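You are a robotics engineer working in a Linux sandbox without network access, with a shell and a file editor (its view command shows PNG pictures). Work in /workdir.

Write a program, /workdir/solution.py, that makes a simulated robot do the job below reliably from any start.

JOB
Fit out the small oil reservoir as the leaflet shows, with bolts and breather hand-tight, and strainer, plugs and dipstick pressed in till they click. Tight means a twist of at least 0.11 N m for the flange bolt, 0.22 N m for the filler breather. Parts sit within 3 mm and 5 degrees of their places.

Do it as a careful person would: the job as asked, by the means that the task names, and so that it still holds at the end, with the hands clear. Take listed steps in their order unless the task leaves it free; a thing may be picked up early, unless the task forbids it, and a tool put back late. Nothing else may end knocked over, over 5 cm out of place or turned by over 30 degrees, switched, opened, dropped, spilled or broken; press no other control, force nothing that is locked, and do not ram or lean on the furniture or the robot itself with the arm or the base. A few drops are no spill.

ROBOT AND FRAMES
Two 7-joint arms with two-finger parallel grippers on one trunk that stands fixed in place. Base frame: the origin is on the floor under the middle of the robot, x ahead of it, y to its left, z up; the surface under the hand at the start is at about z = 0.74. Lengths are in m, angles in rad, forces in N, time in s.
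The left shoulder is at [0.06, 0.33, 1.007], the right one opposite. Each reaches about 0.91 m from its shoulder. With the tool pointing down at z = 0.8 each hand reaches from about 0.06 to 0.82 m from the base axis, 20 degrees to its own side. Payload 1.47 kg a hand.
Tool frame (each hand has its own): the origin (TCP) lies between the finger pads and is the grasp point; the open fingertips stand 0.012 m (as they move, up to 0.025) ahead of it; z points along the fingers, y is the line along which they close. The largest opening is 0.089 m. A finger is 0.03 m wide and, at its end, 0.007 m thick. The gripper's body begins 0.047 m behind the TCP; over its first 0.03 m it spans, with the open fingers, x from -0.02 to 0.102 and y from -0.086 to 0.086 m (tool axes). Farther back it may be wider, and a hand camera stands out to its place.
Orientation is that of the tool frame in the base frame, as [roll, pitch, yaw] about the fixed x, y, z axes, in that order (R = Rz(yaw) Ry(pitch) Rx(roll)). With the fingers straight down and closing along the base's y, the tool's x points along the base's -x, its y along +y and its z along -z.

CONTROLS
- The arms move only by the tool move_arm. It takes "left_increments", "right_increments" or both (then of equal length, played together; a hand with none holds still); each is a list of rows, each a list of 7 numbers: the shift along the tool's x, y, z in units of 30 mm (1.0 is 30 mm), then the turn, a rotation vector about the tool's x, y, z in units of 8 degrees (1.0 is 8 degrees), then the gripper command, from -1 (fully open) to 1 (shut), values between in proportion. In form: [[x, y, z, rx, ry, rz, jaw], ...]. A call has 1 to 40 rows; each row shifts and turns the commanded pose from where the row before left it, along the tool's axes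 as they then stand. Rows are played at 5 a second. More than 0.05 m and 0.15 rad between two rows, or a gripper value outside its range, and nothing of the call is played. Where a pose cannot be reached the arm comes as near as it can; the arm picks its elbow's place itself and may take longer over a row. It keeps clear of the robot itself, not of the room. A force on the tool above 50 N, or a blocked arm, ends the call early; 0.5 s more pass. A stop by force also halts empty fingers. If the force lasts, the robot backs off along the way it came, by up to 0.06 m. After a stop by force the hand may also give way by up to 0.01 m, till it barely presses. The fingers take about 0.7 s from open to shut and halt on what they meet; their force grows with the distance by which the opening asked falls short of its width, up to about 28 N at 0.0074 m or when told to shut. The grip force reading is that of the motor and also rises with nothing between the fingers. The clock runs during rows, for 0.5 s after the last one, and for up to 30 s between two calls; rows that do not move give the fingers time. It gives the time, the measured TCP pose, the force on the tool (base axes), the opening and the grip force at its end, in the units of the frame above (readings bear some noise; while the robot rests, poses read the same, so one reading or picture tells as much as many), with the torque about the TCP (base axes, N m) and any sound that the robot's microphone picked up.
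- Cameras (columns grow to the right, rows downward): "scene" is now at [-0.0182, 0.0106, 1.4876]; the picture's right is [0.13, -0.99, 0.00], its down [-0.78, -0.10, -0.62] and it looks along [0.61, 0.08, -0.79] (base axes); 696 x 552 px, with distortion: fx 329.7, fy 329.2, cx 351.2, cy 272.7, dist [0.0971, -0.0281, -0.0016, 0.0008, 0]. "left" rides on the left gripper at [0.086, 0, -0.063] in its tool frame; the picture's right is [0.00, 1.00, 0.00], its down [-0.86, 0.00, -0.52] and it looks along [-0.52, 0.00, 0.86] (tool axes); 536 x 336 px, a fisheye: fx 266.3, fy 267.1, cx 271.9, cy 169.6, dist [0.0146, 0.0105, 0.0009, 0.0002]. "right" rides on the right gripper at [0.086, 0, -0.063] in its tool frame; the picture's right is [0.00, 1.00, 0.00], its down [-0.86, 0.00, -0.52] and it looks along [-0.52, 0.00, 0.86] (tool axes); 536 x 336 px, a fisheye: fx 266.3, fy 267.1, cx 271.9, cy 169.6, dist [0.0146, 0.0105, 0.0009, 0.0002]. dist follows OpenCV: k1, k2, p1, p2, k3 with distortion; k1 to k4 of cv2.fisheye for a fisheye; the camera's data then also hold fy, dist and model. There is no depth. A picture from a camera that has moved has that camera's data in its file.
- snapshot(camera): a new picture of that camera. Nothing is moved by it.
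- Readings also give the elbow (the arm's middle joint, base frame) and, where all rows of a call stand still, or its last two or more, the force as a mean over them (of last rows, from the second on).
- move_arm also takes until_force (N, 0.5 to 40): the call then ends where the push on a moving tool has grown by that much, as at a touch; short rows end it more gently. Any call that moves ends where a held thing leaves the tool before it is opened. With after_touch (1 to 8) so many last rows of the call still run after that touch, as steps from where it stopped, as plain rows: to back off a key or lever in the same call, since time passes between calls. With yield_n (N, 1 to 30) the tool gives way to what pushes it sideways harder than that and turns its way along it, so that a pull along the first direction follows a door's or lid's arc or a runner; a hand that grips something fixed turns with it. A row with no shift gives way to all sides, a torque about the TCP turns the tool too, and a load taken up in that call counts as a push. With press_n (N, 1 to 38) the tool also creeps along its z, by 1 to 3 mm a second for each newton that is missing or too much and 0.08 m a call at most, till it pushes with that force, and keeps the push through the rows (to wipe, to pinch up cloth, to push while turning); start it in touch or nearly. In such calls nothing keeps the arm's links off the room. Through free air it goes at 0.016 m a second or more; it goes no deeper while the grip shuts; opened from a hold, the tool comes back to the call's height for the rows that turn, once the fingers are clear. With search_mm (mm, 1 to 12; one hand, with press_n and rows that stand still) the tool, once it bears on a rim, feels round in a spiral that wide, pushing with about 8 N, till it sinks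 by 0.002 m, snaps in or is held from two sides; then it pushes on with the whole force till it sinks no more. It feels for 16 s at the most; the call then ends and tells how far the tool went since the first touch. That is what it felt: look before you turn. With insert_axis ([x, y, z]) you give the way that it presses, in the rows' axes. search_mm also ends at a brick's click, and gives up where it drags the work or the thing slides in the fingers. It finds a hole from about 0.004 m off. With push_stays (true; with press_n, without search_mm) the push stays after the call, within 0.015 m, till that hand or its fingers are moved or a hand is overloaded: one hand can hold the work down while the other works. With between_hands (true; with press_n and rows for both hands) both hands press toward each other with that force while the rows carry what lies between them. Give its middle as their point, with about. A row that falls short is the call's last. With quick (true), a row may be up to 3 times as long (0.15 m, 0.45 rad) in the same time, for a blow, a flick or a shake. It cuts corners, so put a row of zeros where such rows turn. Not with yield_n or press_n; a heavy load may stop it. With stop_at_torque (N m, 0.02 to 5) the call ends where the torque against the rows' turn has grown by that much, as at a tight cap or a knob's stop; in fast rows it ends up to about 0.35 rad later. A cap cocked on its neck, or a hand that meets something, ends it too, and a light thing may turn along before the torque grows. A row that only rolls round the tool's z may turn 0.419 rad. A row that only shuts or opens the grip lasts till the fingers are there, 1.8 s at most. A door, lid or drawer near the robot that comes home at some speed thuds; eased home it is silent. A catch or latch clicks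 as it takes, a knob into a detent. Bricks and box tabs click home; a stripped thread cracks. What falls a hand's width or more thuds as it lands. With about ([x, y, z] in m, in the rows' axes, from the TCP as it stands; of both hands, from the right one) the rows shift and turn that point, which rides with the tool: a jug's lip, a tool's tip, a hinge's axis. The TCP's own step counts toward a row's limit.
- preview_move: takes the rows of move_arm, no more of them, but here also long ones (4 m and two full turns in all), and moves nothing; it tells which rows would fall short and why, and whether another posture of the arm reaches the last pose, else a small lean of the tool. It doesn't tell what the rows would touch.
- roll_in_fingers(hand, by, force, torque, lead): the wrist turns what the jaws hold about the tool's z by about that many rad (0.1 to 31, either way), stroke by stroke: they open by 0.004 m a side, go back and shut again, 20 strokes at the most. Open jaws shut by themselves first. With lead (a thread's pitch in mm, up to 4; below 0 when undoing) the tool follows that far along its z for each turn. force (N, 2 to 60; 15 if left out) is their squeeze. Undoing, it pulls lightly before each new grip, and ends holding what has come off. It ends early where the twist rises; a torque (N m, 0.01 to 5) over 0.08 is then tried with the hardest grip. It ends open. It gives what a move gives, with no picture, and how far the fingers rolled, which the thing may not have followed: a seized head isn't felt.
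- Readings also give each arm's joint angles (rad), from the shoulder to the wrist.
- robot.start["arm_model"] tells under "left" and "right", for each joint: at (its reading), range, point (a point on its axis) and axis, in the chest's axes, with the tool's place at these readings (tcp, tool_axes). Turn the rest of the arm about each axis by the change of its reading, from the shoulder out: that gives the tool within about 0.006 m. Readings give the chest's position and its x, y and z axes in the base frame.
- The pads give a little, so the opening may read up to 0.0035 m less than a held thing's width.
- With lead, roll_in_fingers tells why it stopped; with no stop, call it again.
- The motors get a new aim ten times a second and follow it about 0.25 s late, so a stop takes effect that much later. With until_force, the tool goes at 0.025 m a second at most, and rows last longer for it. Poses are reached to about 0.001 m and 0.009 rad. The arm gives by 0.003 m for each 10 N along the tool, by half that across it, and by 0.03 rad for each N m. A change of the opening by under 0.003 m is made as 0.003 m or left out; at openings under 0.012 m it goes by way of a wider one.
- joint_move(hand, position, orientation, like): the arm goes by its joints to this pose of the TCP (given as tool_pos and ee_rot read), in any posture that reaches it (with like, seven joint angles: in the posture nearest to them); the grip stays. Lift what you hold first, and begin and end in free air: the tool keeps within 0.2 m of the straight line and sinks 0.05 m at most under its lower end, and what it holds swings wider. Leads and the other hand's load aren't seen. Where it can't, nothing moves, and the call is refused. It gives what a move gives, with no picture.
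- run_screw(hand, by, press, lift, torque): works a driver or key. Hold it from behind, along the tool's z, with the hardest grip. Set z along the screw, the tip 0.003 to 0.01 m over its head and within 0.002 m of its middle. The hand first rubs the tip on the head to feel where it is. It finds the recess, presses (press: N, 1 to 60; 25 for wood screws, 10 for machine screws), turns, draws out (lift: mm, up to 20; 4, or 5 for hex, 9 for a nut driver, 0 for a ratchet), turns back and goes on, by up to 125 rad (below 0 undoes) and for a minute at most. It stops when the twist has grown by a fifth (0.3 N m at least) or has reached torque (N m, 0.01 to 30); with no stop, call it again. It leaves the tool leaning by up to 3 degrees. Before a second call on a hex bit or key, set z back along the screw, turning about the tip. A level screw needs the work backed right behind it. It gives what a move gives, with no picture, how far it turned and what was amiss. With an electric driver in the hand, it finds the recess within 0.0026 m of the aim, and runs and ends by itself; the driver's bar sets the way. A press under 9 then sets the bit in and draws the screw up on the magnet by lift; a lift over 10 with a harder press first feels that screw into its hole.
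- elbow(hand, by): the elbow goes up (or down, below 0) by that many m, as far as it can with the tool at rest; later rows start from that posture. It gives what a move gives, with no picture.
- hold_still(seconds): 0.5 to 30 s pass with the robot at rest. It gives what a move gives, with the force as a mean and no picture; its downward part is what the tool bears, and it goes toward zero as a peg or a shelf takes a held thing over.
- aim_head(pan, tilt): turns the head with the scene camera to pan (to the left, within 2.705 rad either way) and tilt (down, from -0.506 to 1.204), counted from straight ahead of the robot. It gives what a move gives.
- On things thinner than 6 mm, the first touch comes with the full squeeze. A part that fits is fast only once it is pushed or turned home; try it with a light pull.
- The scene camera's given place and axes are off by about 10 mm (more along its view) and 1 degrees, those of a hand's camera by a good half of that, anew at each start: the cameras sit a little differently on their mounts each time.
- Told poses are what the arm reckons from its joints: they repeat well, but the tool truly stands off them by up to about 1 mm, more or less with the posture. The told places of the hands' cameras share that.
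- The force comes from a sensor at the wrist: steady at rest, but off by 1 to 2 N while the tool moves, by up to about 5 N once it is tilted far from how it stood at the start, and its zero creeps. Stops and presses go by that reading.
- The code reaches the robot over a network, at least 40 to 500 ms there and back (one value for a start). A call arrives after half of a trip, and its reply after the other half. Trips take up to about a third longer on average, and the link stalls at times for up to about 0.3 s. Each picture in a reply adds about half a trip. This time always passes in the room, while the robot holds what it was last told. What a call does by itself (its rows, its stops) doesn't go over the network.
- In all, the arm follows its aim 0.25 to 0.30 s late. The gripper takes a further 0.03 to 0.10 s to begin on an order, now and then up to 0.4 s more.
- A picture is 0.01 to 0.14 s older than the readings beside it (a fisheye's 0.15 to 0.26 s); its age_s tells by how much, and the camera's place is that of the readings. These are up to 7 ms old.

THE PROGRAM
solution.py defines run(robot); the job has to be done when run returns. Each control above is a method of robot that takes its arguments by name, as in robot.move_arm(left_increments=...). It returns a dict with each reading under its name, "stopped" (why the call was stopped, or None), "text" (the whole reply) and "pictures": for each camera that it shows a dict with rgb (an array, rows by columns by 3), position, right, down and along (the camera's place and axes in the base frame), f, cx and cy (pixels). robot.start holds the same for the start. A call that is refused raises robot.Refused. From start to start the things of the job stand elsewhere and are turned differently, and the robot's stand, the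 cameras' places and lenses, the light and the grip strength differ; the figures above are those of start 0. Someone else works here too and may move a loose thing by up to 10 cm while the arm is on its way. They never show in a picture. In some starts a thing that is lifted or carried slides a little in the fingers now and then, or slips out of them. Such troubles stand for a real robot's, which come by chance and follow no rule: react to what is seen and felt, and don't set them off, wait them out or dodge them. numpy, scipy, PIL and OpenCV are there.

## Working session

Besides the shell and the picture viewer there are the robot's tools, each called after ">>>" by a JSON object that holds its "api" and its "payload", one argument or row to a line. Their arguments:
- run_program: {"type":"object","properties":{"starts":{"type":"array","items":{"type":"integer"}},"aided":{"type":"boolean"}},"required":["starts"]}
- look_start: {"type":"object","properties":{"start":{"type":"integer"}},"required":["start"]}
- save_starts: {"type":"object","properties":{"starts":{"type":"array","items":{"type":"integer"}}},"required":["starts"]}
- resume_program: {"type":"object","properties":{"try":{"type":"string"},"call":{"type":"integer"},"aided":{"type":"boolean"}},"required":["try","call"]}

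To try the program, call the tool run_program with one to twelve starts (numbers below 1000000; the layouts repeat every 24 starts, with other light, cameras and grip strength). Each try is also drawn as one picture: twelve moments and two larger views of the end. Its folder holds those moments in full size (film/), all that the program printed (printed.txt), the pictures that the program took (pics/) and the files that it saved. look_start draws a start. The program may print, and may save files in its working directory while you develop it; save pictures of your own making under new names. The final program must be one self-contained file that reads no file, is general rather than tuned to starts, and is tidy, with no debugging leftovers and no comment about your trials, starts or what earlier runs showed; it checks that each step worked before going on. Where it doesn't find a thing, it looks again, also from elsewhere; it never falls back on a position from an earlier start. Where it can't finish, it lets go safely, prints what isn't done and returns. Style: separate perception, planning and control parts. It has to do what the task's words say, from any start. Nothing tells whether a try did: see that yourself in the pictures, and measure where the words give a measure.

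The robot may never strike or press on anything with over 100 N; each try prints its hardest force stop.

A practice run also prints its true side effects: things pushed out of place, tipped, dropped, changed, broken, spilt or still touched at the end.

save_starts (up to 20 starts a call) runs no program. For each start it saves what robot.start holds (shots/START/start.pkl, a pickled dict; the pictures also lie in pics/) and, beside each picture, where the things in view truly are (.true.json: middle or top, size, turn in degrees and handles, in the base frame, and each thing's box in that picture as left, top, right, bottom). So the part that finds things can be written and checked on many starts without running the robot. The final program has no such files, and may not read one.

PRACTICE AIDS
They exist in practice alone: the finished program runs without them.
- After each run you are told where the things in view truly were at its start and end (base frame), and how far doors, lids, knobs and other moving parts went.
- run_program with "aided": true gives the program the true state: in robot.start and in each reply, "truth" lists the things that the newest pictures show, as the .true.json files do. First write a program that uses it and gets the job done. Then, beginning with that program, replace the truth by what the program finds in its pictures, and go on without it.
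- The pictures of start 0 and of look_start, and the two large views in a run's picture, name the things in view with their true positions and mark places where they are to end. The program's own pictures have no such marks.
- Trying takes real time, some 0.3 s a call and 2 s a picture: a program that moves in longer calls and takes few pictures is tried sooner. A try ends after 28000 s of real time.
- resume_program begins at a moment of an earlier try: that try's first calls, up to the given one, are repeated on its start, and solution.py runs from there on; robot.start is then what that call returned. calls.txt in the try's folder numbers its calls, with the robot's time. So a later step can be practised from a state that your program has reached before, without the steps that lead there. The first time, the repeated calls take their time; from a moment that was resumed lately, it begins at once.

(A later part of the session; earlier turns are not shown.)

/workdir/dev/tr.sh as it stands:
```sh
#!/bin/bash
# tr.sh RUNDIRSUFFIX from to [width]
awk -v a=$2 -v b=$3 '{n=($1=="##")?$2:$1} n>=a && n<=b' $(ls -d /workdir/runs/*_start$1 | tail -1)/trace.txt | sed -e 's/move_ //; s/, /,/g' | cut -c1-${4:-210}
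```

```bash
cd /workdir && dev/tr.sh 145 176 215 200 | grep -v snapshot | cut -c1-230 | awk '{print}' | head -60; echo; dev/tr.sh 145 322 336 200
```

```text
176 411.5 r 10 {'until_force': 3} [0.5689,-0.0643,0.9204] [-3.14,-0.031,1.172] F [-0.2,0.4,-5.4] T [-0.09,-0.05,0.02] g 0.0319 q [-0.2,0.5,0.8,1.7,-0.4,1.1,-0.4] {'stopped': 'stopped in row 6 (right h
## 176 411.5 #36 touch [0.2,-0.2,6.8]
## 177 411.5 #37 in hand cover [0.63,-0.27,-0.42] [-0.01,-0.14,0.15] 0.357 err [1.1,5.5,-1.2] tilt 0/4
178 424.4 r 3 {'press_n': 8,'search_mm': 4} [0.5663,-0.073,0.918] [3.131,-0.047,1.122] F [7.1,2.9,0.7] T [-0.08,-0.34,-0.15] g 0.0319 q [-0.2,0.5,0.8,1.8,-0.4,1.0,-0.4] {'the right tool went since the
179 426.8 r 8 {'press_n': 2,'yield_n': 1} [0.5667,-0.0718,0.9181] [3.127,-0.047,1.124] F [0.2,0.4,-3.9] T [-0.1,-0.13,0.02] g 0.0319 q [-0.2,0.5,0.8,1.7,-0.4,1.0,-0.4]  PART cover [0.568,-0.071,0.898]
## 179 426.8 #37 felt [-2.0,-7.7,4.5]
## 180 426.8 #38 in hand cover [-3.3,0.7,-2.1] [0.04,-0.56,-0.94] 0.27 err [-0.3,0.7,0.6] tilt 1/5
181 429.5 r 6  [0.5662,-0.0717,0.9329] [3.129,-0.046,1.122] F [-0.4,0.7,-5.8] T [-0.1,-0.08,0.0] g 0.0319 q [-0.2,0.4,0.8,1.7,-0.4,1.1,-0.4]  PART cover [0.567,-0.071,0.913] [0.1,0.2,19.9] tilt 4
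## 182 429.5 #39 in hand cover [-3.1,-0.1,3.1] [-0.01,0.41,0.21] 0.249 err [-1.2,-1.7,-3.8] tilt 1/4
## 182 429.5 #39 seat [-0.15,0.27,0.0] 0.001 0.002
183 431.2 r 2  [0.5711,-0.0585,0.929] [3.141,-0.042,1.163] F [-0.2,0.7,-5.5] T [-0.09,-0.05,0.01] g 0.0319 q [-0.2,0.5,0.8,1.7,-0.4,1.1,-0.4]  PART cover [0.572,-0.058,0.909] [-0.0,0.6,20.0] tilt 4
184 433.2 r 10 {'until_force': 3} [0.5711,-0.0576,0.9235] [3.141,-0.042,1.163] F [-0.1,0.7,-5.5] T [-0.1,-0.03,0.01] g 0.0319 q [-0.2,0.5,0.8,1.7,-0.4,1.1,-0.4] {'stopped': 'stopped in row 6 (right ha
## 184 433.2 #39 touch [0.3,0.6,9.2]
## 185 433.2 #40 in hand cover [0.39,-0.1,-0.1] [0.01,-0.33,-0.16] 0.336 err [-1.4,-1.2,-3.1] tilt 0/3
186 444.6 r 3 {'press_n': 8,'search_mm': 4} [0.5705,-0.0548,0.917] [-3.102,-0.061,1.173] F [0.8,1.7,-2.7] T [-0.04,0.06,0.13] g 0.0319 q [-0.2,0.5,0.8,1.7,-0.3,1.1,-0.5] {'stopped': 'stopped in row 3 
187 447.0 r 8 {'press_n': 2,'yield_n': 1} [0.5705,-0.0546,0.9171] [-3.103,-0.061,1.169] F [0.2,0.9,-3.1] T [-0.07,0.05,0.06] g 0.0319 q [-0.2,0.5,0.8,1.7,-0.3,1.1,-0.5]  PART cover [0.571,-0.053,0.898
## 187 447.0 #40 felt [-0.3,3.6,2.8]
## 187 447.0 #40 put [-0.3,3.6,2.8]
188 448.2 r 1  [0.571,-0.0543,0.9168] [-3.111,-0.065,1.163] F [-0.2,0.6,0.0] T [-0.07,-0.06,0.02] g 0.0428 q [-0.2,0.5,0.8,1.7,-0.4,1.1,-0.5]  PART cover [0.571,-0.053,0.897] [-0.1,0.1,19.8] tilt 5
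189 450.5 r 7  [0.5725,-0.0544,0.9671] [-3.111,-0.065,1.163] F [-0.4,0.7,0.0] T [-0.09,-0.08,0.01] g 0.0428 q [-0.2,0.5,0.8,1.6,-0.3,1.2,-0.5]  PART cover [0.571,-0.053,0.897] [-3.9,0.2,70.0] tilt 5
190 451.9 r 1  [0.5722,-0.0543,0.9669] [-3.105,-0.063,1.161] F [-0.4,0.8,-0.1] T [-0.1,-0.08,0.02] g 0.0888 q [-0.2,0.5,0.8,1.6,-0.3,1.2,-0.5]  
191 453.2 r 2  [0.5725,-0.0545,0.9736] [-3.105,-0.063,1.161] F [-0.3,0.6,-0.1] T [-0.08,-0.07,0.01] g 0.0888 q [-0.2,0.5,0.8,1.6,-0.3,1.2,-0.5]  
192 454.6 r 3  [0.5771,-0.0434,0.9881] [3.14,0.004,1.181] F [-0.4,0.7,0.1] T [-0.08,-0.08,0.02] g 0.0888 q [-0.1,0.5,0.8,1.4,-0.4,1.3,-0.4]  
## 193 454.6 #41 on seat cover 0.689 0.278 [-0.3,1.3,-1.9] err [-1.0,-5.2,-7.3] tilt 0/5
194 459.2 r 16  [0.5848,-0.0684,0.9889] [3.141,0.002,-0.548] F [-0.2,0.7,-0.1] T [-0.09,-0.05,0.02] g 0.0888 q [0.1,0.4,0.5,1.5,-0.2,1.3,1.1]  
196 463.3 r 14  [0.5534,-0.1014,0.9799] [-3.138,0.263,-1.962] F [-0.3,0.7,-0.1] T [-0.08,-0.06,0.0] g 0.0888 q [0.0,0.1,0.4,1.9,0.2,0.9,2.2]  
## 197 463.3 #43 on seat cover 0.623 0.287 [-0.3,0.1,-1.8] err [-1.0,-6.5,-7.3] tilt 0/5
## 197 463.3 #43 Trying again: the cover does not sit on its seat.
198 464.9 r 1  [0.5535,-0.1013,0.98] [-3.138,0.263,-1.962] F [-0.3,0.7,-0.1] T [-0.08,-0.07,0.0] g 0.0888 q [0.0,0.1,0.4,1.9,0.2,0.9,2.2]  
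199 467.2 r 7  [0.5534,-0.1012,1.0297] [-3.138,0.264,-1.96] F [-0.2,0.8,-0.1] T [-0.09,-0.05,0.0] g 0.0888 q [0.0,0.1,0.4,1.8,0.2,1.1,2.3]  
200 471.2 r 16  [0.2595,-0.5502,1.0995] [-3.141,0.002,-0.838] F [-0.3,0.5,-0.3] T [-0.06,-0.07,0.02] g 0.0888 q [-0.3,-0.7,-0.4,2.2,-0.2,1.6,0.3]  
201 472.9 joint r 0  [0.2594,-0.5502,1.0996] [-3.141,0.002,-0.836] F [-0.2,0.6,-0.2] T [-0.07,-0.04,0.02] g 0.0888 q [-0.8,-0.6,-0.0,2.2,-0.0,1.5,0.0]  
202 473.9 r 1  [0.2605,-0.5502,1.1] [-3.141,0.0,-0.836] F [-0.2,0.6,-0.2] T [-0.07,-0.05,0.02] g 0.0888 q [-0.8,-0.6,-0.0,2.2,-0.0,1.5,0.0]  
203 478.4 r 18  [0.5856,-0.0514,0.9896] [3.14,0.005,0.482] F [0.0,0.7,-0.4] T [-0.08,-0.02,0.03] g 0.0888 q [0.0,0.5,0.6,1.4,-0.3,1.3,0.2]  
204 479.6 r 2 {'until_force': 6} [0.5857,-0.0513,0.9887] [-3.14,-0.009,0.49] F [0.0,0.5,-0.2] T [-0.06,-0.02,0.02] g 0.0888 q [0.0,0.5,0.6,1.4,-0.3,1.3,0.2]  
206 484.1 r 16  [0.5603,-0.0454,0.989] [-3.14,-0.002,2.234] F [0.1,0.7,-0.2] T [-0.09,0.0,0.02] g 0.0888 q [-0.2,0.5,1.0,1.5,-0.5,1.3,-1.4]  
## 207 484.1 #45 measured cover 0.815 0.52
## 207 484.1 #45 plan cover right 0.0 0.053 False True 0.005 err [-0.3,0.3,1.2] tilt 0/5
208 489.8 r 1  [0.5603,-0.0454,0.989] [-3.14,-0.002,2.234] F [-0.1,0.8,-0.1] T [-0.09,-0.04,0.03] g 0.0888 q [-0.2,0.5,1.0,1.5,-0.5,1.3,-1.4]  
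209 493.8 r 16  [0.5702,-0.0526,0.9671] [3.14,0.0,0.523] F [-0.3,0.7,-0.2] T [-0.08,-0.07,0.03] g 0.0888 q [-0.0,0.5,0.7,1.5,-0.3,1.3,0.2]  
210 495.0 r 2 {'until_force': 6} [0.5706,-0.0528,0.966] [3.14,0.002,0.523] F [-0.4,0.9,-0.6] T [-0.11,-0.08,0.03] g 0.0888 q [-0.0,0.5,0.7,1.5,-0.3,1.2,0.2]  
212 497.0 r 1  [0.5711,-0.0527,0.966] [3.14,0.002,0.523] F [-0.4,0.7,-0.1] T [-0.08,-0.09,0.03] g 0.0528 q [-0.0,0.5,0.7,1.5,-0.3,1.3,0.2]  PART cover [0.571,-0.053,0.897] [-0.1,0.1,69.0] tilt 5
213 502.1 r 21 {'until_force': 4} [0.5708,-0.0527,0.9146] [3.14,0.002,0.523] F [-0.3,0.5,-0.1] T [-0.05,-0.07,0.03] g 0.0528 q [-0.0,0.5,0.7,1.6,-0.3,1.1,0.2]  PART cover [0.571,-0.053,0.897] [0.1,0.3
214 503.3 r 2  [0.571,-0.0528,0.9158] [-3.135,-0.003,0.523] F [-0.2,0.6,0.1] T [-0.06,-0.06,0.02] g 0.0528 q [-0.0,0.5,0.7,1.6,-0.3,1.1,0.2]  PART cover [0.571,-0.053,0.897] [-0.2,0.3,18.8] tilt 5
215 505.3 r 1  [0.571,-0.0529,0.9157] [-3.131,-0.004,0.525] F [-0.3,0.4,0.2] T [0.0,-0.02,0.04] g 0.0329 q [-0.0,0.5,0.7,1.6,-0.3,1.1,0.2]  PART cover [0.571,-0.053,0.897] [-0.1,0.3,18.7] tilt 5

322 754.6 r 1  [0.5207,-0.1059,0.961] [3.139,0.005,0.305] F [0.1,0.9,-0.6] T [-0.11,-0.01,0.02] g 0.0888 q [0.2,0.2,0.3,1.9,-0.0,1.1,0.2]  
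323 760.0 r 23  [0.6152,-0.3186,0.8907] [-3.141,0.257,-2.403] F [0.1,1.1,-0.5] T [-0.12,-0.02,-0.01] g 0.0888 q [0.1,0.3,-0.1,2.0,0.3,0.7,2.1]  
324 764.7 r 19 {'until_force': 6} [0.6141,-0.3187,0.8182] [-3.141,0.269,-2.403] F [-0.1,1.2,-0.4] T [-0.14,-0.06,-0.01] g 0.0888 q [0.1,0.4,-0.1,2.1,0.4,0.5,2.0]  
325 snapshot right #57 
326 767.2 r 6  [0.6142,-0.3187,0.8913] [3.141,0.268,-2.401] F [0.1,1.2,-0.7] T [-0.13,-0.02,-0.01] g 0.0888 q [0.1,0.2,-0.1,2.0,0.3,0.7,2.1]  
327 773.5 r 27  [0.6104,-0.324,0.8153] [-3.138,-0.262,0.731] F [0.3,1.0,-0.7] T [-0.11,0.0,0.01] g 0.0888 q [-0.3,0.4,0.3,2.1,0.1,0.5,-0.9]  
328 snapshot right #58 
## 328 773.5 #58 measured bolt 0.926 0.406
## 328 773.5 #58 plan bolt right 6.78 0.579 False False shift err [0.7,0.3,0.0] tilt 145/146
329 781.5 r 1  [0.6104,-0.324,0.8153] [-3.138,-0.262,0.731] F [0.3,1.1,-0.6] T [-0.12,-0.01,0.0] g 0.0888 q [-0.3,0.4,0.3,2.1,0.1,0.5,-0.9]  
330 784.5 r 11  [0.6212,-0.313,0.8331] [-3.052,-0.117,-0.194] F [-0.1,1.0,-0.6] T [-0.12,-0.05,0.0] g 0.0888 q [-0.1,0.4,0.1,2.0,0.1,0.6,0.2]  
331 786.5 r 6 {'until_force': 6} [0.6203,-0.3132,0.8218] [-3.052,-0.117,-0.192] F [0.1,1.1,-0.4] T [-0.13,-0.02,0.01] g 0.0888 q [-0.1,0.4,0.1,2.0,0.1,0.6,0.1]  
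332 snapshot right #59 
## 332 786.5 #59 Trying again: something has moved round the bolt.
333 788.1 r 1  [0.6204,-0.3132,0.822] [-3.052,-0.117,-0.192] F [0.1,1.0,-0.5] T [-0.12,-0.02,0.01] g 0.0888 q [-0.1,0.4,0.1,2.0,0.1,0.6,0.1]  
334 790.4 r 7  [0.619,-0.3174,0.8715] [-3.052,-0.117,-0.192] F [0.1,1.1,-0.8] T [-0.13,-0.03,0.0] g 0.0888 q [-0.1,0.3,0.1,2.0,0.1,0.7,0.1]  
335 791.8 r 3  [0.6197,-0.3171,0.9089] [-3.052,-0.117,-0.192] F [-0.2,1.0,-0.7] T [-0.11,-0.06,0.01] g 0.0888 q [-0.1,0.3,0.1,1.9,0.1,0.8,0.2]  
336 795.4 r 14  [0.26,-0.5504,1.1005] [-3.142,-0.002,-0.834] F [0.2,1.1,-0.6] T [-0.14,0.01,0.03] g 0.0888 q [-0.5,-0.6,-0.2,2.2,-0.1,1.6,0.2]  
```

```bash
cd /workdir && dev/tr.sh 153 633 800 240 | grep -E "^##|PART" | sed -E 's/ F \[[^]]*\] T \[[^]]*\]//; s/ q \[[^]]*\]//' | awk '/^##/ || prev!=$NF$(NF-3){print} {prev=$NF$(NF-3)}' | cut -c1-200 | head -70
```

```text
## 633 1391.3 #95 Trying again: the blue plug has slipped out of the fingers.
634 1392.4 l 1  [0.389,-0.0045,0.9194] [-3.142,0.0,-0.847] g 0.0108  PART blue plug [0.458,-0.043,0.753] [74.5,-26.3,166.4] tilt 61
## 655 1448.9 #100 measured red plug 0.955 0.632
## 655 1448.9 #100 plan red plug right -20.0 1.067 False True 0.69 err [0.0,-0.2,-0.2] tilt 0/0
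663 1467.8 r 1  [0.6329,-0.0225,0.8291] [3.141,0.354,-0.787] g 0.0396  PART red plug [0.626,-0.015,0.752] [17.2,-0.5,75.8] tilt 0
## 666 1474.1 #102 gripped [0.8,0.0,29.0] -20.0
667 1476.5 r 7  [0.6323,-0.0215,0.8192] [-3.135,0.347,-0.784] g 0.0196  PART red plug [0.626,-0.015,0.792] [0.7,0.0,28.7] tilt 0
668 1478.9 r 8  [0.6325,-0.0213,0.9301] [-3.136,0.347,-0.784] g 0.0196  PART red plug [0.626,-0.015,0.903] [0.7,0.3,28.6] tilt 0
669 1485.2 r 28  [0.4714,0.0445,0.9423] [-3.14,0.349,2.094] g 0.0196  PART red plug [0.476,0.036,0.914] [0.6,-0.2,29.9] tilt 0
670 1487.2 r 6 {'until_force': 6} [0.4709,0.0445,0.9345] [-3.14,0.349,2.094] g 0.0196  PART red plug [0.476,0.036,0.906] [0.4,0.2,30.2] tilt 0
## 671 1487.2 #103 in hand red plug [0.05,0.24,0.85] [0.0,0.22,0.0] 0.621 err [-0.2,0.4,0.2] tilt 0/0
## 671 1487.2 #103 seat [0.17,-0.09,0.0] -0.006 -0.004
672 1488.7 r 2  [0.4713,0.0448,0.9276] [3.138,0.354,2.098] g 0.0196  PART red plug [0.476,0.037,0.899] [1.4,0.0,30.0] tilt 0
## 673 1490.6 #103 touch [0.1,-0.1,8.0]
674 1492.9 r 8 {'press_n': 15,'yield_n': 1} [0.471,0.0447,0.9145] [-3.14,0.366,2.094] g 0.0196 {'heard': 'snap'} PART red plug [0.476,0.036,0.886] [0.8,0.0,30.2] tilt 1
## 675 1495.2 #103 put [-0.15,0.03,0.51]
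676 1496.4 r 1  [0.4712,0.0442,0.9123] [3.14,0.363,2.096] g 0.0304  PART red plug [0.476,0.036,0.886] [0.5,-0.0,28.0] tilt 1
## 686 1517.3 #105 measured blue plug 0.961 0.485
## 686 1517.3 #105 plan blue plug left -15.0 1.868 False True 0.562 err [2.3,1.3,-2.1] tilt 0/61
690 1530.8 l 1  [0.26,0.55,1.1004] [3.14,-0.004,0.836] g 0.0337  PART blue plug [0.458,-0.043,0.753] [-308.6,543.9,347.0] tilt 61
696 1549.3 l 1  [0.4508,-0.0518,0.7768] [-3.141,0.264,-2.355] g 0.0273  PART blue plug [0.459,-0.044,0.753] [-4.7,-0.3,25.9] tilt 61
## 696 1549.3 #106 Trying again: the fingers did not shut on the blue plug as they should.
697 1550.5 l 1  [0.4508,-0.0518,0.7768] [-3.141,0.264,-2.355] g 0.0381  PART blue plug [0.461,-0.046,0.753] [-4.7,-3.1,25.9] tilt 61
## 707 1578.0 #108 measured blue plug 0.968 0.46
## 707 1578.0 #108 plan blue plug left 0.0 2.557 False True 0.0 err [2.0,2.0,-0.2] tilt 0/61
708 1583.2 l 1  [0.429,-0.0645,0.8403] [3.14,0.002,0.646] g 0.0337  PART blue plug [0.461,-0.046,0.753] [36.9,4.4,87.2] tilt 61
715 1599.2 l 1  [0.4717,-0.051,0.784] [3.14,-0.007,-0.789] g 0.0176  PART blue plug [0.465,-0.045,0.753] [-9.2,0.5,30.9] tilt 62
## 715 1599.2 #109 Trying again: the fingers did not shut on the blue plug as they should.
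716 1600.7 l 1  [0.4715,-0.0509,0.784] [3.14,-0.007,-0.789] g 0.0279  PART blue plug [0.466,-0.049,0.753] [-5.4,2.5,31.0] tilt 61
## 726 1625.1 #111 measured blue plug 0.969 0.459
## 726 1625.1 #111 plan blue plug left -15.0 2.476 False True 0.562 err [2.4,2.2,-0.0] tilt 0/61
730 1642.7 l 1  [0.2597,0.5503,1.0999] [3.14,-0.002,0.836] g 0.0444  PART blue plug [0.466,-0.049,0.753] [-307.0,554.3,347.2] tilt 61
737 1663.0 l 1  [0.4563,-0.0542,0.7787] [-3.138,0.267,-2.615] g 0.026  PART blue plug [0.466,-0.048,0.753] [-4.3,0.6,27.8] tilt 61
## 737 1663.0 #112 Trying again: the fingers did not shut on the blue plug as they should.
738 1664.2 l 1  [0.4563,-0.0542,0.7787] [-3.138,0.267,-2.615] g 0.0367  PART blue plug [0.464,-0.045,0.753] [-4.1,4.2,27.8] tilt 61
## 748 1686.3 #114 measured blue plug 0.959 0.483
## 748 1686.3 #114 plan blue plug left 26.723 1.363 False False shift err [1.3,1.2,-2.3] tilt 0/61
752 1702.1 l 1  [0.2599,0.5497,1.1001] [-3.142,0.0,0.84] g 0.0356  PART blue plug [0.464,-0.045,0.753] [-306.6,548.8,347.3] tilt 61
761 1723.0 l 1  [0.4572,-0.0475,0.7693] [3.141,-0.469,0.502] g 0.0284  PART blue plug [0.463,-0.045,0.753] [-1.8,0.6,17.4] tilt 61
## 762 1723.0 #116 gripped [-0.0,-0.0,20.2] 26.723
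763 1725.5 l 7  [0.4566,-0.0473,0.8046] [3.141,-0.468,0.502] g 0.0284  PART blue plug [0.463,-0.044,0.789] [-0.6,0.2,17.2] tilt 61
764 1727.9 l 8  [0.4564,-0.0473,0.9135] [3.141,-0.468,0.502] g 0.0284  PART blue plug [0.463,-0.045,0.897] [-1.3,1.1,17.8] tilt 61
765 1733.8 l 26  [0.4437,0.5548,0.7956] [-3.142,-0.464,-0.524] g 0.0284  PART blue plug [0.449,0.551,0.78] [-1.2,0.6,16.9] tilt 61
766 1735.2 l 3 {'until_force': 6} [0.4424,0.5542,0.7904] [-3.142,-0.464,-0.524] g 0.0284  PART blue plug [0.448,0.55,0.774] [-1.1,0.8,17.8] tilt 61
768 1739.1 l 1  [0.4421,0.5544,0.7691] [-3.138,-0.471,-0.527] g 0.04  PART blue plug [0.449,0.554,0.753] [-1.8,-3.1,17.2] tilt 61
## 774 1749.1 #118 measured blue plug 0.963 0.51
## 774 1749.1 #118 plan blue plug left 0.0 0.323 False True 0.0 err [2.3,-0.8,-2.3] tilt 0/61
778 1756.3 l 1  [0.451,0.5529,0.8267] [-3.14,0.005,0.522] g 0.0449  PART blue plug [0.449,0.554,0.753] [-0.8,-1.8,73.7] tilt 61
781 1763.5 l 1  [0.4516,0.5533,0.7769] [3.14,-0.002,0.52] g 0.0293  PART blue plug [0.449,0.553,0.753] [-2.5,-1.1,23.9] tilt 61
## 781 1763.5 #119 Trying again: the fingers did not shut on the blue plug as they should.
782 1764.6 l 1  [0.4516,0.5533,0.7769] [3.14,-0.002,0.52] g 0.0407  PART blue plug [0.448,0.55,0.753] [-4.8,1.0,23.9] tilt 61
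783 1766.8 l 7  [0.4511,0.5531,0.8271] [3.139,-0.002,0.522] g 0.0407  PART blue plug [0.449,0.554,0.753] [-1.5,-2.0,74.1] tilt 61
## 792 1783.6 #121 measured blue plug 0.987 0.588
## 792 1783.6 #121 plan blue plug left 60.0 2.186 False True 0.063 err [-0.6,-0.2,0.2] tilt 64/61
796 1792.7 l 1  [0.4724,0.5517,0.8187] [3.138,-1.051,3.032] g 0.0449  PART blue plug [0.449,0.554,0.753] [-45.3,-0.5,53.0] tilt 61
## 799 1798.9 #123 gripped [-2.0,0.1,28.0] -3.624
800 1801.4 l 7  [0.4714,0.5511,0.8082] [3.138,-1.051,3.04] g 0.0249  PART blue plug [0.449,0.553,0.793] [-2.0,-0.5,27.1] tilt 61
```

```bash
cd /workdir && wc -l src/*.py solution.py && cat dev/build.sh && cat src/a_geometry.py
```

```text
   260 src/a_geometry.py
   227 src/b_shapes.py
   250 src/c_perception.py
   327 src/d_finding.py
   233 src/e_planning.py
   428 src/f_grasping.py
   183 src/g_control.py
   445 src/h_job.py
  2422 solution.py
  4775 total
#!/bin/bash
# build.sh [extra file] ; "final" leaves the recorder and the notes out
cd /workdir
if [ "$1" = final ]; then cat src/*.py | grep -v '^ *note(' > solution.py
elif [ -n "$1" ]; then cat src/*.py $1 dev/rec.py > solution.py
else cat src/*.py dev/rec.py > solution.py; fi
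python3 -c "import ast;ast.parse(open('/workdir/solution.py').read())"; wc -l solution.py
"""Fit out the oil reservoir: strainer, gasket, cover, bolts, screen, breather, plugs, dipstick.

The file has five parts: geometry, the known shapes, perception, planning, control, and then
the job that ties them together. Lengths are in m and angles in rad.
"""
from contextlib import suppress
from copy import copy
from dataclasses import dataclass, field, replace
from functools import cached_property, lru_cache
from itertools import islice

import cv2
import numpy as np
from scipy import ndimage
from scipy.optimize import least_squares, linear_sum_assignment
from scipy.spatial import KDTree
from scipy.spatial.transform import Rotation

MM = 0.001
DEG = np.pi / 180
UP = np.array([0.0, 0.0, 1.0])


class Trouble(Exception):
    """A step did not go as planned; whoever catches this looks again and retries."""


# ======================================================================================
# Geometry
# ======================================================================================

def unit(v):
    return v / np.maximum(np.linalg.norm(v, axis=-1, keepdims=True), 1e-12)


def wrap(angle, period=2 * np.pi):
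    return (angle + period / 2) % period - period / 2


def bearing(v):
    return np.arctan2(v[..., 1], v[..., 0])


def level(angle):
    """The level unit vector with this bearing."""
    return np.stack([np.cos(angle), np.sin(angle), np.zeros_like(angle)], -1)


def turn(rotvec):
    return Rotation.from_rotvec(rotvec).as_matrix()


def rotvec_of(matrix):
    return Rotation.from_matrix(matrix).as_rotvec()


def about_z(angle):
    return turn(np.multiply.outer(angle, UP))


def grid(*axes):
    """All combinations of the given values, one to a row."""
    return np.stack(np.meshgrid(*axes, indexing="ij"), -1).reshape(-1, len(axes))


def span(low, high, step):
    """Evenly spaced values from low to high, at most step apart."""
    return np.linspace(low, high, int(np.ceil((high - low) / step - 1e-9)) + 1)


@dataclass(frozen=True, eq=False)
class Frame:
    """A rigid placement: where the origin is and how the axes (columns) point."""
    at: np.ndarray
    axes: np.ndarray = field(default_factory=lambda: np.eye(3))

    def out(self, points):
        return points @ self.axes.T + self.at

    def into(self, points):
        return (points - self.at) @ self.axes

    def __matmul__(self, other):
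        return Frame(self.out(other.at), self.axes @ other.axes)

    def inverse(self):
        return Frame(-self.at @ self.axes, self.axes.T)

    def moved(self, shift, rotvec=(0, 0, 0)):
        return Frame(self.at + shift, turn(rotvec) @ self.axes)

    @property
    def axis(self):
        return self.axes[:, 2]

    @property
    def tilt(self):
        return np.arccos(np.clip(self.axes[2, 2], -1, 1))

    @property
    def yaw(self):
        return bearing(self.axes[:, 0])


# A tool pose is [x, y, z, heading, lean, roll]. The heading is the bearing of the camera's side of
# the hand; with a lean above 0 the fingers point that way. Without roll the jaws close along a level line.

def way_up(poses):
    """Upward as nearly as can be between the jaws."""
    roll = poses[..., 5, None]
    return UP * np.cos(roll) + level(poses[..., 3] - np.pi / 2) * np.sin(roll)


def tool_axes(poses):
    poses = np.asarray(poses)
    ahead, up, lean = level(poses[..., 3]), way_up(poses), poses[..., 4, None]
    x = ahead * np.cos(lean) + up * np.sin(lean)
    z = ahead * np.sin(lean) - up * np.cos(lean)
    return np.stack([x, np.cross(z, x), z], -1)


def tool_frame(pose):
    return Frame(np.array(pose[:3], float), tool_axes(pose))


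def pose_of(frame):
    across = frame.axes[:, 1]
    heading = wrap(bearing(across) + np.pi / 2)
    lean = np.arctan2(frame.axis @ level(heading), -frame.axis @ np.cross(across, level(heading)))
    return np.r_[frame.at, heading, lean, -np.arcsin(across[2])]


def poses_holding(local, targets, headings, leans, rolls=0):
    """Tool poses that put the points `local` (tool axes) at `targets`."""
    poses = np.zeros((len(headings), 6))
    poses[:, 3], poses[:, 4], poses[:, 5] = headings, leans, rolls
    poses[:, :3] = targets - (tool_axes(poses) @ np.asarray(local)[..., None])[..., 0]
    return poses


def shifted(poses, shifts):
    return poses + np.concatenate([shifts, np.zeros_like(shifts)], -1)


def raised(poses, height):
    return shifted(poses, way_up(poses) * height)


def backed(poses, distance):
    """The poses drawn back along the fingers."""
    return shifted(poses, -tool_axes(poses)[..., 2] * distance)


class Solid:
    """A convex body between two level outlines; a round one has no upright edges."""

    def __init__(self, bottom, top, round_=False):
        self.bottom, self.top, self.round = bottom, top, round_
        self.corners = np.vstack([bottom, top])
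        sides = unit(np.cross(np.roll(bottom, -1, 0) - bottom, top - bottom))
        self.normals = np.vstack([sides, UP, -UP])
        self.offsets = np.r_[(sides * bottom).sum(1), top[0, 2], -bottom[0, 2]]

    def hides(self, points, eye):
        """Which points this body hides from the eye."""
        closing = unit(eye - points) @ self.normals.T
        with np.errstate(divide="ignore", invalid="ignore"):
            meets = (self.offsets - points @ self.normals.T) / closing
        enters = np.where(closing < 0, meets, 0).max(1).clip(0)
        leaves = np.where(closing >= 0, meets, np.inf).min(1)
        return leaves - enters > 0.5 * MM

    def edges(self):
        """Its edges as (starts, ends) of straight pieces."""
        rims = [(rim, np.roll(rim, -1, 0)) for rim in (self.bottom, self.top)]
        return rims if self.round else rims + [(self.bottom, self.top)]

    def faces(self):
        """The outlines of its faces, with points enough to be drawn through a fisheye."""
        sides = np.stack([self.bottom, np.roll(self.bottom, -1, 0), np.roll(self.top, -1, 0), self.top], 1)
        steps = np.arange(0, 1, 1 if self.round else 1 / 8)[:, None]
        return [(corners[:, :, None] + steps * (np.roll(corners, -1, 1) - corners)[:, :, None]).reshape(len(corners), -1, 3)
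                for corners in (sides, np.array([self.bottom, self.top]))]

    def flanks(self, eye):
        """The two lines at which a round body's side turns away from the eye."""
        low, high = self.bottom.mean(0), self.top.mean(0)
        r_low, r_high = np.linalg.norm(self.bottom[0] - low), np.linalg.norm(self.top[0] - high)
        r_eye = r_low + (r_high - r_low) * (eye[2] - low[2]) / (high[2] - low[2])
        cosine = r_eye / max(np.linalg.norm((eye - low)[:2]), 1e-9)
        if abs(cosine) >= 1:
            return np.zeros((0, 3)), np.zeros((0, 3))
        outward = level(bearing(eye - low) + np.arccos(cosine) * np.array([-1, 1]))
        return low + r_low * outward, high + r_high * outward


def ring(radius, z, x=0, y=0, count=None):
    """A level outline; all arguments in mm."""
    count = count or int(np.clip(radius * 3, 20, 60))
    return (level(np.arange(count) * 2 * np.pi / count) * radius + [x, y, z]) * MM


def drum(radius, z0, z1, x=0, y=0, top_radius=None):
    bottom = ring(radius, z0, x, y)
    return Solid(bottom, ring(top_radius or radius, z1, x, y, len(bottom)), round_=True)


def hexagon(across_flats, z0, z1):
    """A hexagonal prism with two of its flats facing along y."""
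    return Solid(*(ring(across_flats / np.sqrt(3), z, count=6) for z in (z0, z1)))


def block(x0, x1, y0, y1, z0, z1):
    return Solid(*(np.array([[x0, y0, z], [x1, y0, z], [x1, y1, z], [x0, y1, z]]) * MM for z in (z0, z1)))


def sample_lines(starts, ends, step):
    """Points along straight pieces, with each point's direction and the length it stands for."""
    lengths = np.linalg.norm(ends - starts, axis=1)
    counts = np.maximum(1, np.round(lengths / step)).astype(int)
    line = np.repeat(np.arange(len(starts)), counts)
    along = (np.arange(len(line)) - np.repeat(np.cumsum(counts) - counts, counts) + 0.5) / counts[line]
    return (starts[line] + along[:, None] * (ends - starts)[line], unit(ends - starts)[line],
            (lengths / counts)[line])


class Shape:
    """Solids, with further outlines (holes, rings) on their faces. z is the axis, upward as fitted."""

    def __init__(self, solids, marks=(), drawn=None, step=2 * MM):
        self.solids, self.step = solids, step
        self.drawn = solids if drawn is None else drawn
        lines = [edge for solid in self.drawn for edge in solid.edges()]
        lines += [(mark, np.roll(mark, -1, 0)) for mark in marks]
        self.samples = sample_lines(*(np.vstack(ends) for ends in zip(*lines)), step)
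        self.corners = np.vstack([solid.corners for solid in solids])
        self.radius = np.linalg.norm(self.corners, axis=1).max()

    @cached_property
    def surface(self):
        """Points all over the sides of its solids."""
        return np.vstack([np.vstack(np.linspace(solid.bottom, solid.top, 2 + int(np.ptp(solid.corners[:, 2]) / self.step)))
                          for solid in self.solids])

    def contains(self, points):
        return np.any([(points @ solid.normals.T < solid.offsets).all(1) for solid in self.solids], 0)

    def hides(self, points, eye):
        return np.any([solid.hides(points, eye) for solid in self.solids], 0)

    def outline(self, eye):
        """Points, directions and lengths of the edges that show from the eye (own axes)."""
        samples = self.samples
        flanks = [solid.flanks(eye) for solid in self.drawn if solid.round]
        if flanks:
            extra = sample_lines(*(np.vstack(ends) for ends in zip(*flanks)), self.step)
            samples = [np.concatenate(pair) for pair in zip(samples, extra)]
        shown = ~self.hides(samples[0], eye)
        return [values[shown] for values in samples]
```

```bash
cd /workdir && cat src/b_shapes.py
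```

```text
# ======================================================================================
# The known shapes (their measures in mm)
# ======================================================================================

BOLT_HOLES = [(50.8, 46.8), (-50.8, -46.8), (50.8, -46.8), (-50.8, 46.8)]    # crosswise
DOWELS = [(55, 0), (-55, 0)]
BLUE_PORT, RED_PORT, DIPSTICK_PORT = (43.8, -103.8), (-43.8, -103.8), (0, 103.7)
BENCH_BELOW_FLANGE = 136 * MM

# The reservoir's origin is the middle of its flange's face. It is bolted to the bench.
BENCH_TOP = block(-250, 440, -600, 600, -137, -136).top
FLANGE = block(-66, 66, -62, 62, -5, 0)
PORTS = [drum(14.2, -5, 7.3, *BLUE_PORT), drum(11.8, -5, 7.3, *RED_PORT), drum(10.5, -5, 10.4, *DIPSTICK_PORT)]
FEET = [solid for x in (-77.5, 77.5) for y in (-148, 148)
        for solid in (block(x - 13, x + 13, y - 13, y + 13, -136, -132), drum(9, -132, -124, x, y))]
TANK = Shape(
    [FLANGE, *PORTS, *FEET, *(drum(3, 0, 13.4, *at) for at in DOWELS), block(-88, 88, -135, 135, -136, -5),
     block(-99, -88, -12, 12, -136, -105), block(-26, 26, 135, 148, -100, -35)],
    drawn=[],
    marks=[FLANGE.top, ring(42, 0), *(ring(5.1, 0, *at) for at in BOLT_HOLES), *(port.top for port in PORTS),
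           ring(9.7, 7.3, *BLUE_PORT), ring(7.2, 7.3, *RED_PORT), ring(7.9, 10.4, *DIPSTICK_PORT),
           ring(20.3, -4.9, *BLUE_PORT), ring(17.9, -4.9, *RED_PORT)], step=3 * MM)


@dataclass(frozen=True, eq=False)
class Grip:
    """A stretch of a thing, along its axis, that the pads may close on."""
    middle: np.ndarray
    length: float
    width: float
    spins: tuple = ()       # the thing's turns, from the hand's heading, at which it fits the pads; none if round
    give: float = 4 * MM    # by how much the jaws may shut beyond its width

    @property
    def widest(self):
        """Its width across the corners, if it is a hexagon."""
        return self.width * (1.155 if len(self.spins) == 6 else 1)


def stretch(z0, z1, width, spins=(), x=0):
    return Grip(np.array([x, 0, (z0 + z1) / 2]) * MM, (z1 - z0) * MM, width * MM, tuple(spins))


@dataclass(frozen=True, eq=False)
class Kind:
    """A sort of loose thing. Its origin is half way up its axis."""
    name: str
    shape: Shape
    tint: tuple                         # how its colour differs from the bench's, see View.tints
    painted: slice = field(default_factory=lambda: slice(None))     # the solids that have this colour
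    period: float = 0                   # the turn about its axis after which it looks the same; 0 if round
    tilts: tuple = (0,)                 # of its axis, in the ways that it can rest
    lift: float = 0                     # how high it stands on its own support
    grips: tuple = ()                   # by which it is fitted
    low_grips: tuple = ()               # by which it is handed over when it does not stand upright

    @cached_property
    def half_height(self):
        return -self.shape.corners[:, 2].min()

    @cached_property
    def paint(self):
        return np.vstack([solid.corners for solid in self.shape.solids[self.painted]])

    @cached_property
    def anchor(self):
        """The middle of its painted part."""
        return (self.paint.min(0) + self.paint.max(0)) / 2

    @cached_property
    def radius(self):
        """Of its painted part, round its axis."""
        return np.linalg.norm((self.paint - self.anchor)[:, :2], axis=1).max()

    @cached_property
    def swatches(self):
        """Points at which its colour is sure to show."""
        points = Shape(self.shape.solids[self.painted], step=self.shape.step).samples[0]
        return points + unit(self.anchor - points) * (2.5 * MM + 0.05 * self.radius)


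def plate_holes(z):
    return [*(ring(5.5, z, *at) for at in BOLT_HOLES), *(ring(3.6, z, *at) for at in DOWELS)]


def plug(name, tint, shank, collar, knob):
    return Kind(name, Shape([drum(shank, -12, -2.3), drum(collar, -2.3, 0), drum(knob, 0, 12)]), tint,
                tilts=(0, 97.6 * DEG, np.pi), grips=(stretch(0, 12, 2 * knob),), low_grips=(stretch(-12, -2.3, 2 * shank),))


def leaflet_slice(z0, z1):
    """A layer of the leaflet, which leans back on its prop."""
    return Solid(*(block(-210, 210, -96.5 + 0.504 * (z + 132.5), 96.5, z, z + 1).bottom for z in (z0, z1)))


STEEL = (-0.34, 0.09)
FLATS = np.arange(6) * 60 * DEG
STRAINER = Kind(
    "strainer", Shape([drum(21, -40, -22), drum(20.3, -22, 18), drum(21, 18, 23.5), hexagon(22, 23.5, 40)],
                      [ring(10, -40)], step=3 * MM),
    STEEL, period=60 * DEG, tilts=(0, 90 * DEG, np.pi),
    grips=(stretch(23.5, 40, 22, FLATS),), low_grips=(stretch(-19, 13, 42, FLATS),))
GASKET = Kind(
    "gasket", Shape([block(-66, 66, -62, 62, -1.5, 1.5)], [ring(42, 1.5), *plate_holes(1.5)], step=4 * MM),
    (0.26, 0.03), period=np.pi, lift=14 * MM,
    grips=tuple(stretch(-4, 3, 26.8, (-90 * DEG, 90 * DEG), x) for x in (-52.6, 52.6)))
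COVER = Kind(
    "cover", Shape([block(-66, 66, -62, 62, -13, -10), drum(16.5, -10, 13)],
                   [ring(12, 13), ring(27, -9), *plate_holes(-10)], step=4 * MM),
    STEEL, slice(1), np.pi, grips=(stretch(-6, 13, 33),))
BOLT = Kind(
    "bolt", Shape([drum(3.3, -11.75, -8, top_radius=5), drum(5, -8, -0.25), drum(10.5, -0.25, 1.75),
                   hexagon(17, 1.75, 11.75)]),
    STEEL, slice(2, 4), 60 * DEG, (0, 61 * DEG, 101 * DEG, np.pi),
    grips=(stretch(1.75, 11.75, 17, FLATS),), low_grips=(stretch(-9, -0.25, 10, FLATS),))
SCREEN = Kind(
    "screen", Shape([drum(10.3, -18, 10), drum(15.2, 10, 17)], [ring(10, 17)]),
    (0.6, -0.41), tilts=(0, 79 * DEG, np.pi), grips=(stretch(10, 17, 30.4),), low_grips=(stretch(-18, 6, 20.6),))
BREATHER = Kind(
    "breather", Shape([drum(24, -23, -2.3), hexagon(45.6, -2.3, 13), drum(21, 13, 19), drum(21, 19, 23, top_radius=18)],
                      [ring(14, 23), ring(18.5, -23)], step=3 * MM),
    STEEL, slice(1, 4), 60 * DEG, (0, 93 * DEG, np.pi),
    grips=(stretch(-2.3, 13, 45.6, FLATS),), low_grips=(stretch(-23, -6, 48, FLATS),))
BLUE_PLUG = plug("blue plug", (-1.35, 0.26), 9.2, 13.8, 12.2)
RED_PLUG = plug("red plug", (0.95, 1.1), 6.5, 11.3, 9.7)
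DIPSTICK = Kind(
    "dipstick", Shape([drum(1.7, -56, 22), drum(7, 22, 32), drum(11, 32, 35), drum(8.5, 35, 41),
                       drum(12, 41, 54.5), drum(12, 54.5, 56, top_radius=10.7)]),
    (0.93, -0.9), slice(2, 6), tilts=(0, 84.5 * DEG), lift=12 * MM,
    grips=(stretch(44, 55, 24),), low_grips=(stretch(22, 32, 15),))
STAND = Kind("dipstick stand", Shape([drum(29, -50, -40), drum(10.5, -40, 50)], step=3 * MM), STEEL, slice(1))
HOLDER = Kind("holder", Shape([block(-90, 90, -46, 46, -11, 11)],
                              [*(ring(6, 11, x, -22) for x in (-66, -22, 22, 66)), ring(8.3, 11, -44, 24),
                               ring(10.8, 11, 22, 24)], step=5 * MM), (0.085, -0.012), period=2 * np.pi)
REST = Kind("gasket rest", Shape([block(-72, 72, 26, 40, -7, 7), block(-72, 72, -40, -26, -7, 7),
                                  block(-9, 9, -26, 26, -7, -2)]), HOLDER.tint)
LEAFLET = Kind("leaflet", Shape([block(-210, 210, -95, -50, -132.5, -132), *map(leaflet_slice, *np.add.outer(
    [0, 26.5], np.arange(-132.5, 132, 26.5)))], drawn=[], step=10 * MM, marks=[np.array(
        [[-210, -96.5, -132.5], [210, -96.5, -132.5], [210, 37, 132.5], [-210, 37, 132.5]]) * MM]),
    STEEL, slice(1), 2 * np.pi)


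@dataclass(frozen=True, eq=False)
class Seat:
    """Where a part goes, in the reservoir's axes. Heights are those of the part over its home."""
    kind: Kind
    home: np.ndarray
    bears: float            # at this height it first bears, once it has found its way in
    clear: float            # at this height it is clear of everything beneath it
    max_lean: float         # of the hand that brings it
    well: float = 0         # how far the fingers may dip below the flange's face
    keyed: bool = False     # it goes on square with the flange
    on_cover: bool = False
    clicks: bool = False
    tight: float = 0        # the twist (N m) that it has to be screwed to
    lead: float = 0         # of its thread, for each turn

    def height(self, turned):
        """How high the part stands once it has been screwed in by this angle."""
        return self.bears - self.lead * turned / (2 * np.pi)


def seat(kind, x, y, z, bears, clear, max_lean, well=0, **fastening):
    return Seat(kind, np.array([x, y, z]) * MM, bears * MM, clear * MM, max_lean * DEG, well * MM, **fastening)


LEAFLET_STEPS = [
    [seat(STRAINER, 0, 0, -44, 4, 98, 12, well=24, clicks=True)],
    [seat(GASKET, 0, 0, 1.5, 4, 14, 6, well=8, keyed=True)],
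    [seat(COVER, 0, 0, 16, 0, 11, 25, keyed=True)],
    [seat(BOLT, *hole, 6, 4.5, 12, 30, on_cover=True, tight=0.11, lead=1.5 * MM) for hole in BOLT_HOLES],
    [seat(SCREEN, 0, 0, 19, 0, 28, 35, on_cover=True)],
    [seat(BREATHER, 0, 0, 40, 4, 20, 30, on_cover=True, tight=0.22, lead=2 * MM)],
    [seat(BLUE_PLUG, *BLUE_PORT, 10, 9, 9.5, 20, clicks=True), seat(RED_PLUG, *RED_PORT, 10, 9, 9.5, 20, clicks=True)],
    [seat(DIPSTICK, *DIPSTICK_PORT, -22, 1, 89, 45, clicks=True)]]

# The gripper, in its tool frame.
OPENING = 88.7 * MM
CAMERA_AT = np.array([0.086, 0.0, -0.063])
CAMERA_DIP = 31.2 * DEG


def fingertip(gap):
    """How far the fingertips stand ahead of the TCP at this opening."""
    return np.sqrt(0.055 ** 2 - (gap / 2 - 0.0089) ** 2) - 0.02984


@lru_cache(maxsize=None)
def fingers(gap_mm):
    """The fingers and their linkage, as the hand's camera sees them."""
    inner, tip, outer = gap_mm / 2, fingertip(gap_mm * MM) / MM, 51 + 0.4 * gap_mm
    pieces = [(15, inner, inner + 7.5, tip - 10, tip), (15, inner, inner + 13, tip - 32, tip - 10),
              (17, inner, inner + 26, -47, tip - 32), (9, inner, outer, -75, tip - 52)]
    return Shape([block(-x, x, *sorted((side * y0, side * y1)), z0, z1)
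                  for x, y0, y1, z0, z1 in pieces for side in (-1, 1)], step=0.1)


def skin(solids, step):
    """Points all over the faces of these blocks."""
    points = []
    for solid in solids:
        low, high = solid.corners.min(0), solid.corners.max(0)
        cloud = grid(*(span(a, b, step) for a, b in zip(low, high)))
        points.append(cloud[(np.isclose(cloud, low) | np.isclose(cloud, high)).any(1)])
    return np.vstack(points)


def palm(z, half_x, half_y, squareness):
    """A cross-section of the gripper's body: a rectangle with rounded corners."""
    rays = level(np.arange(24) * 15 * DEG) * [half_x, half_y, 0]
    return (rays / np.linalg.norm(rays[:, :2] / [half_x, half_y], squareness, axis=1)[:, None] + [0, 0, z]) * MM


# The palm and wrist, the box on the palm's back, and the camera on its bracket.
HAND_BODY = np.vstack([
    palm(-47, 13, 26, 5), *(palm(z, *size, 5) for z, *size in np.linspace([-47, 26, 52], [-152, 37, 47], 9)),
    *(palm(z, 50, 50, 2) for z in span(-300, -165, 20)),
    skin([block(-56, -30, -17, 17, -117, -78), block(64, 105, -14, 14, -100, -55), block(35, 64, -6, 6, -130, -88)], 14 * MM)])


@lru_cache(maxsize=None)
def hand_cloud(gap_mm):
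    pieces = fingers(gap_mm).solids
    return np.vstack([skin(pieces[:4], 7.5 * MM), skin(pieces[4:], 14 * MM), HAND_BODY])
```

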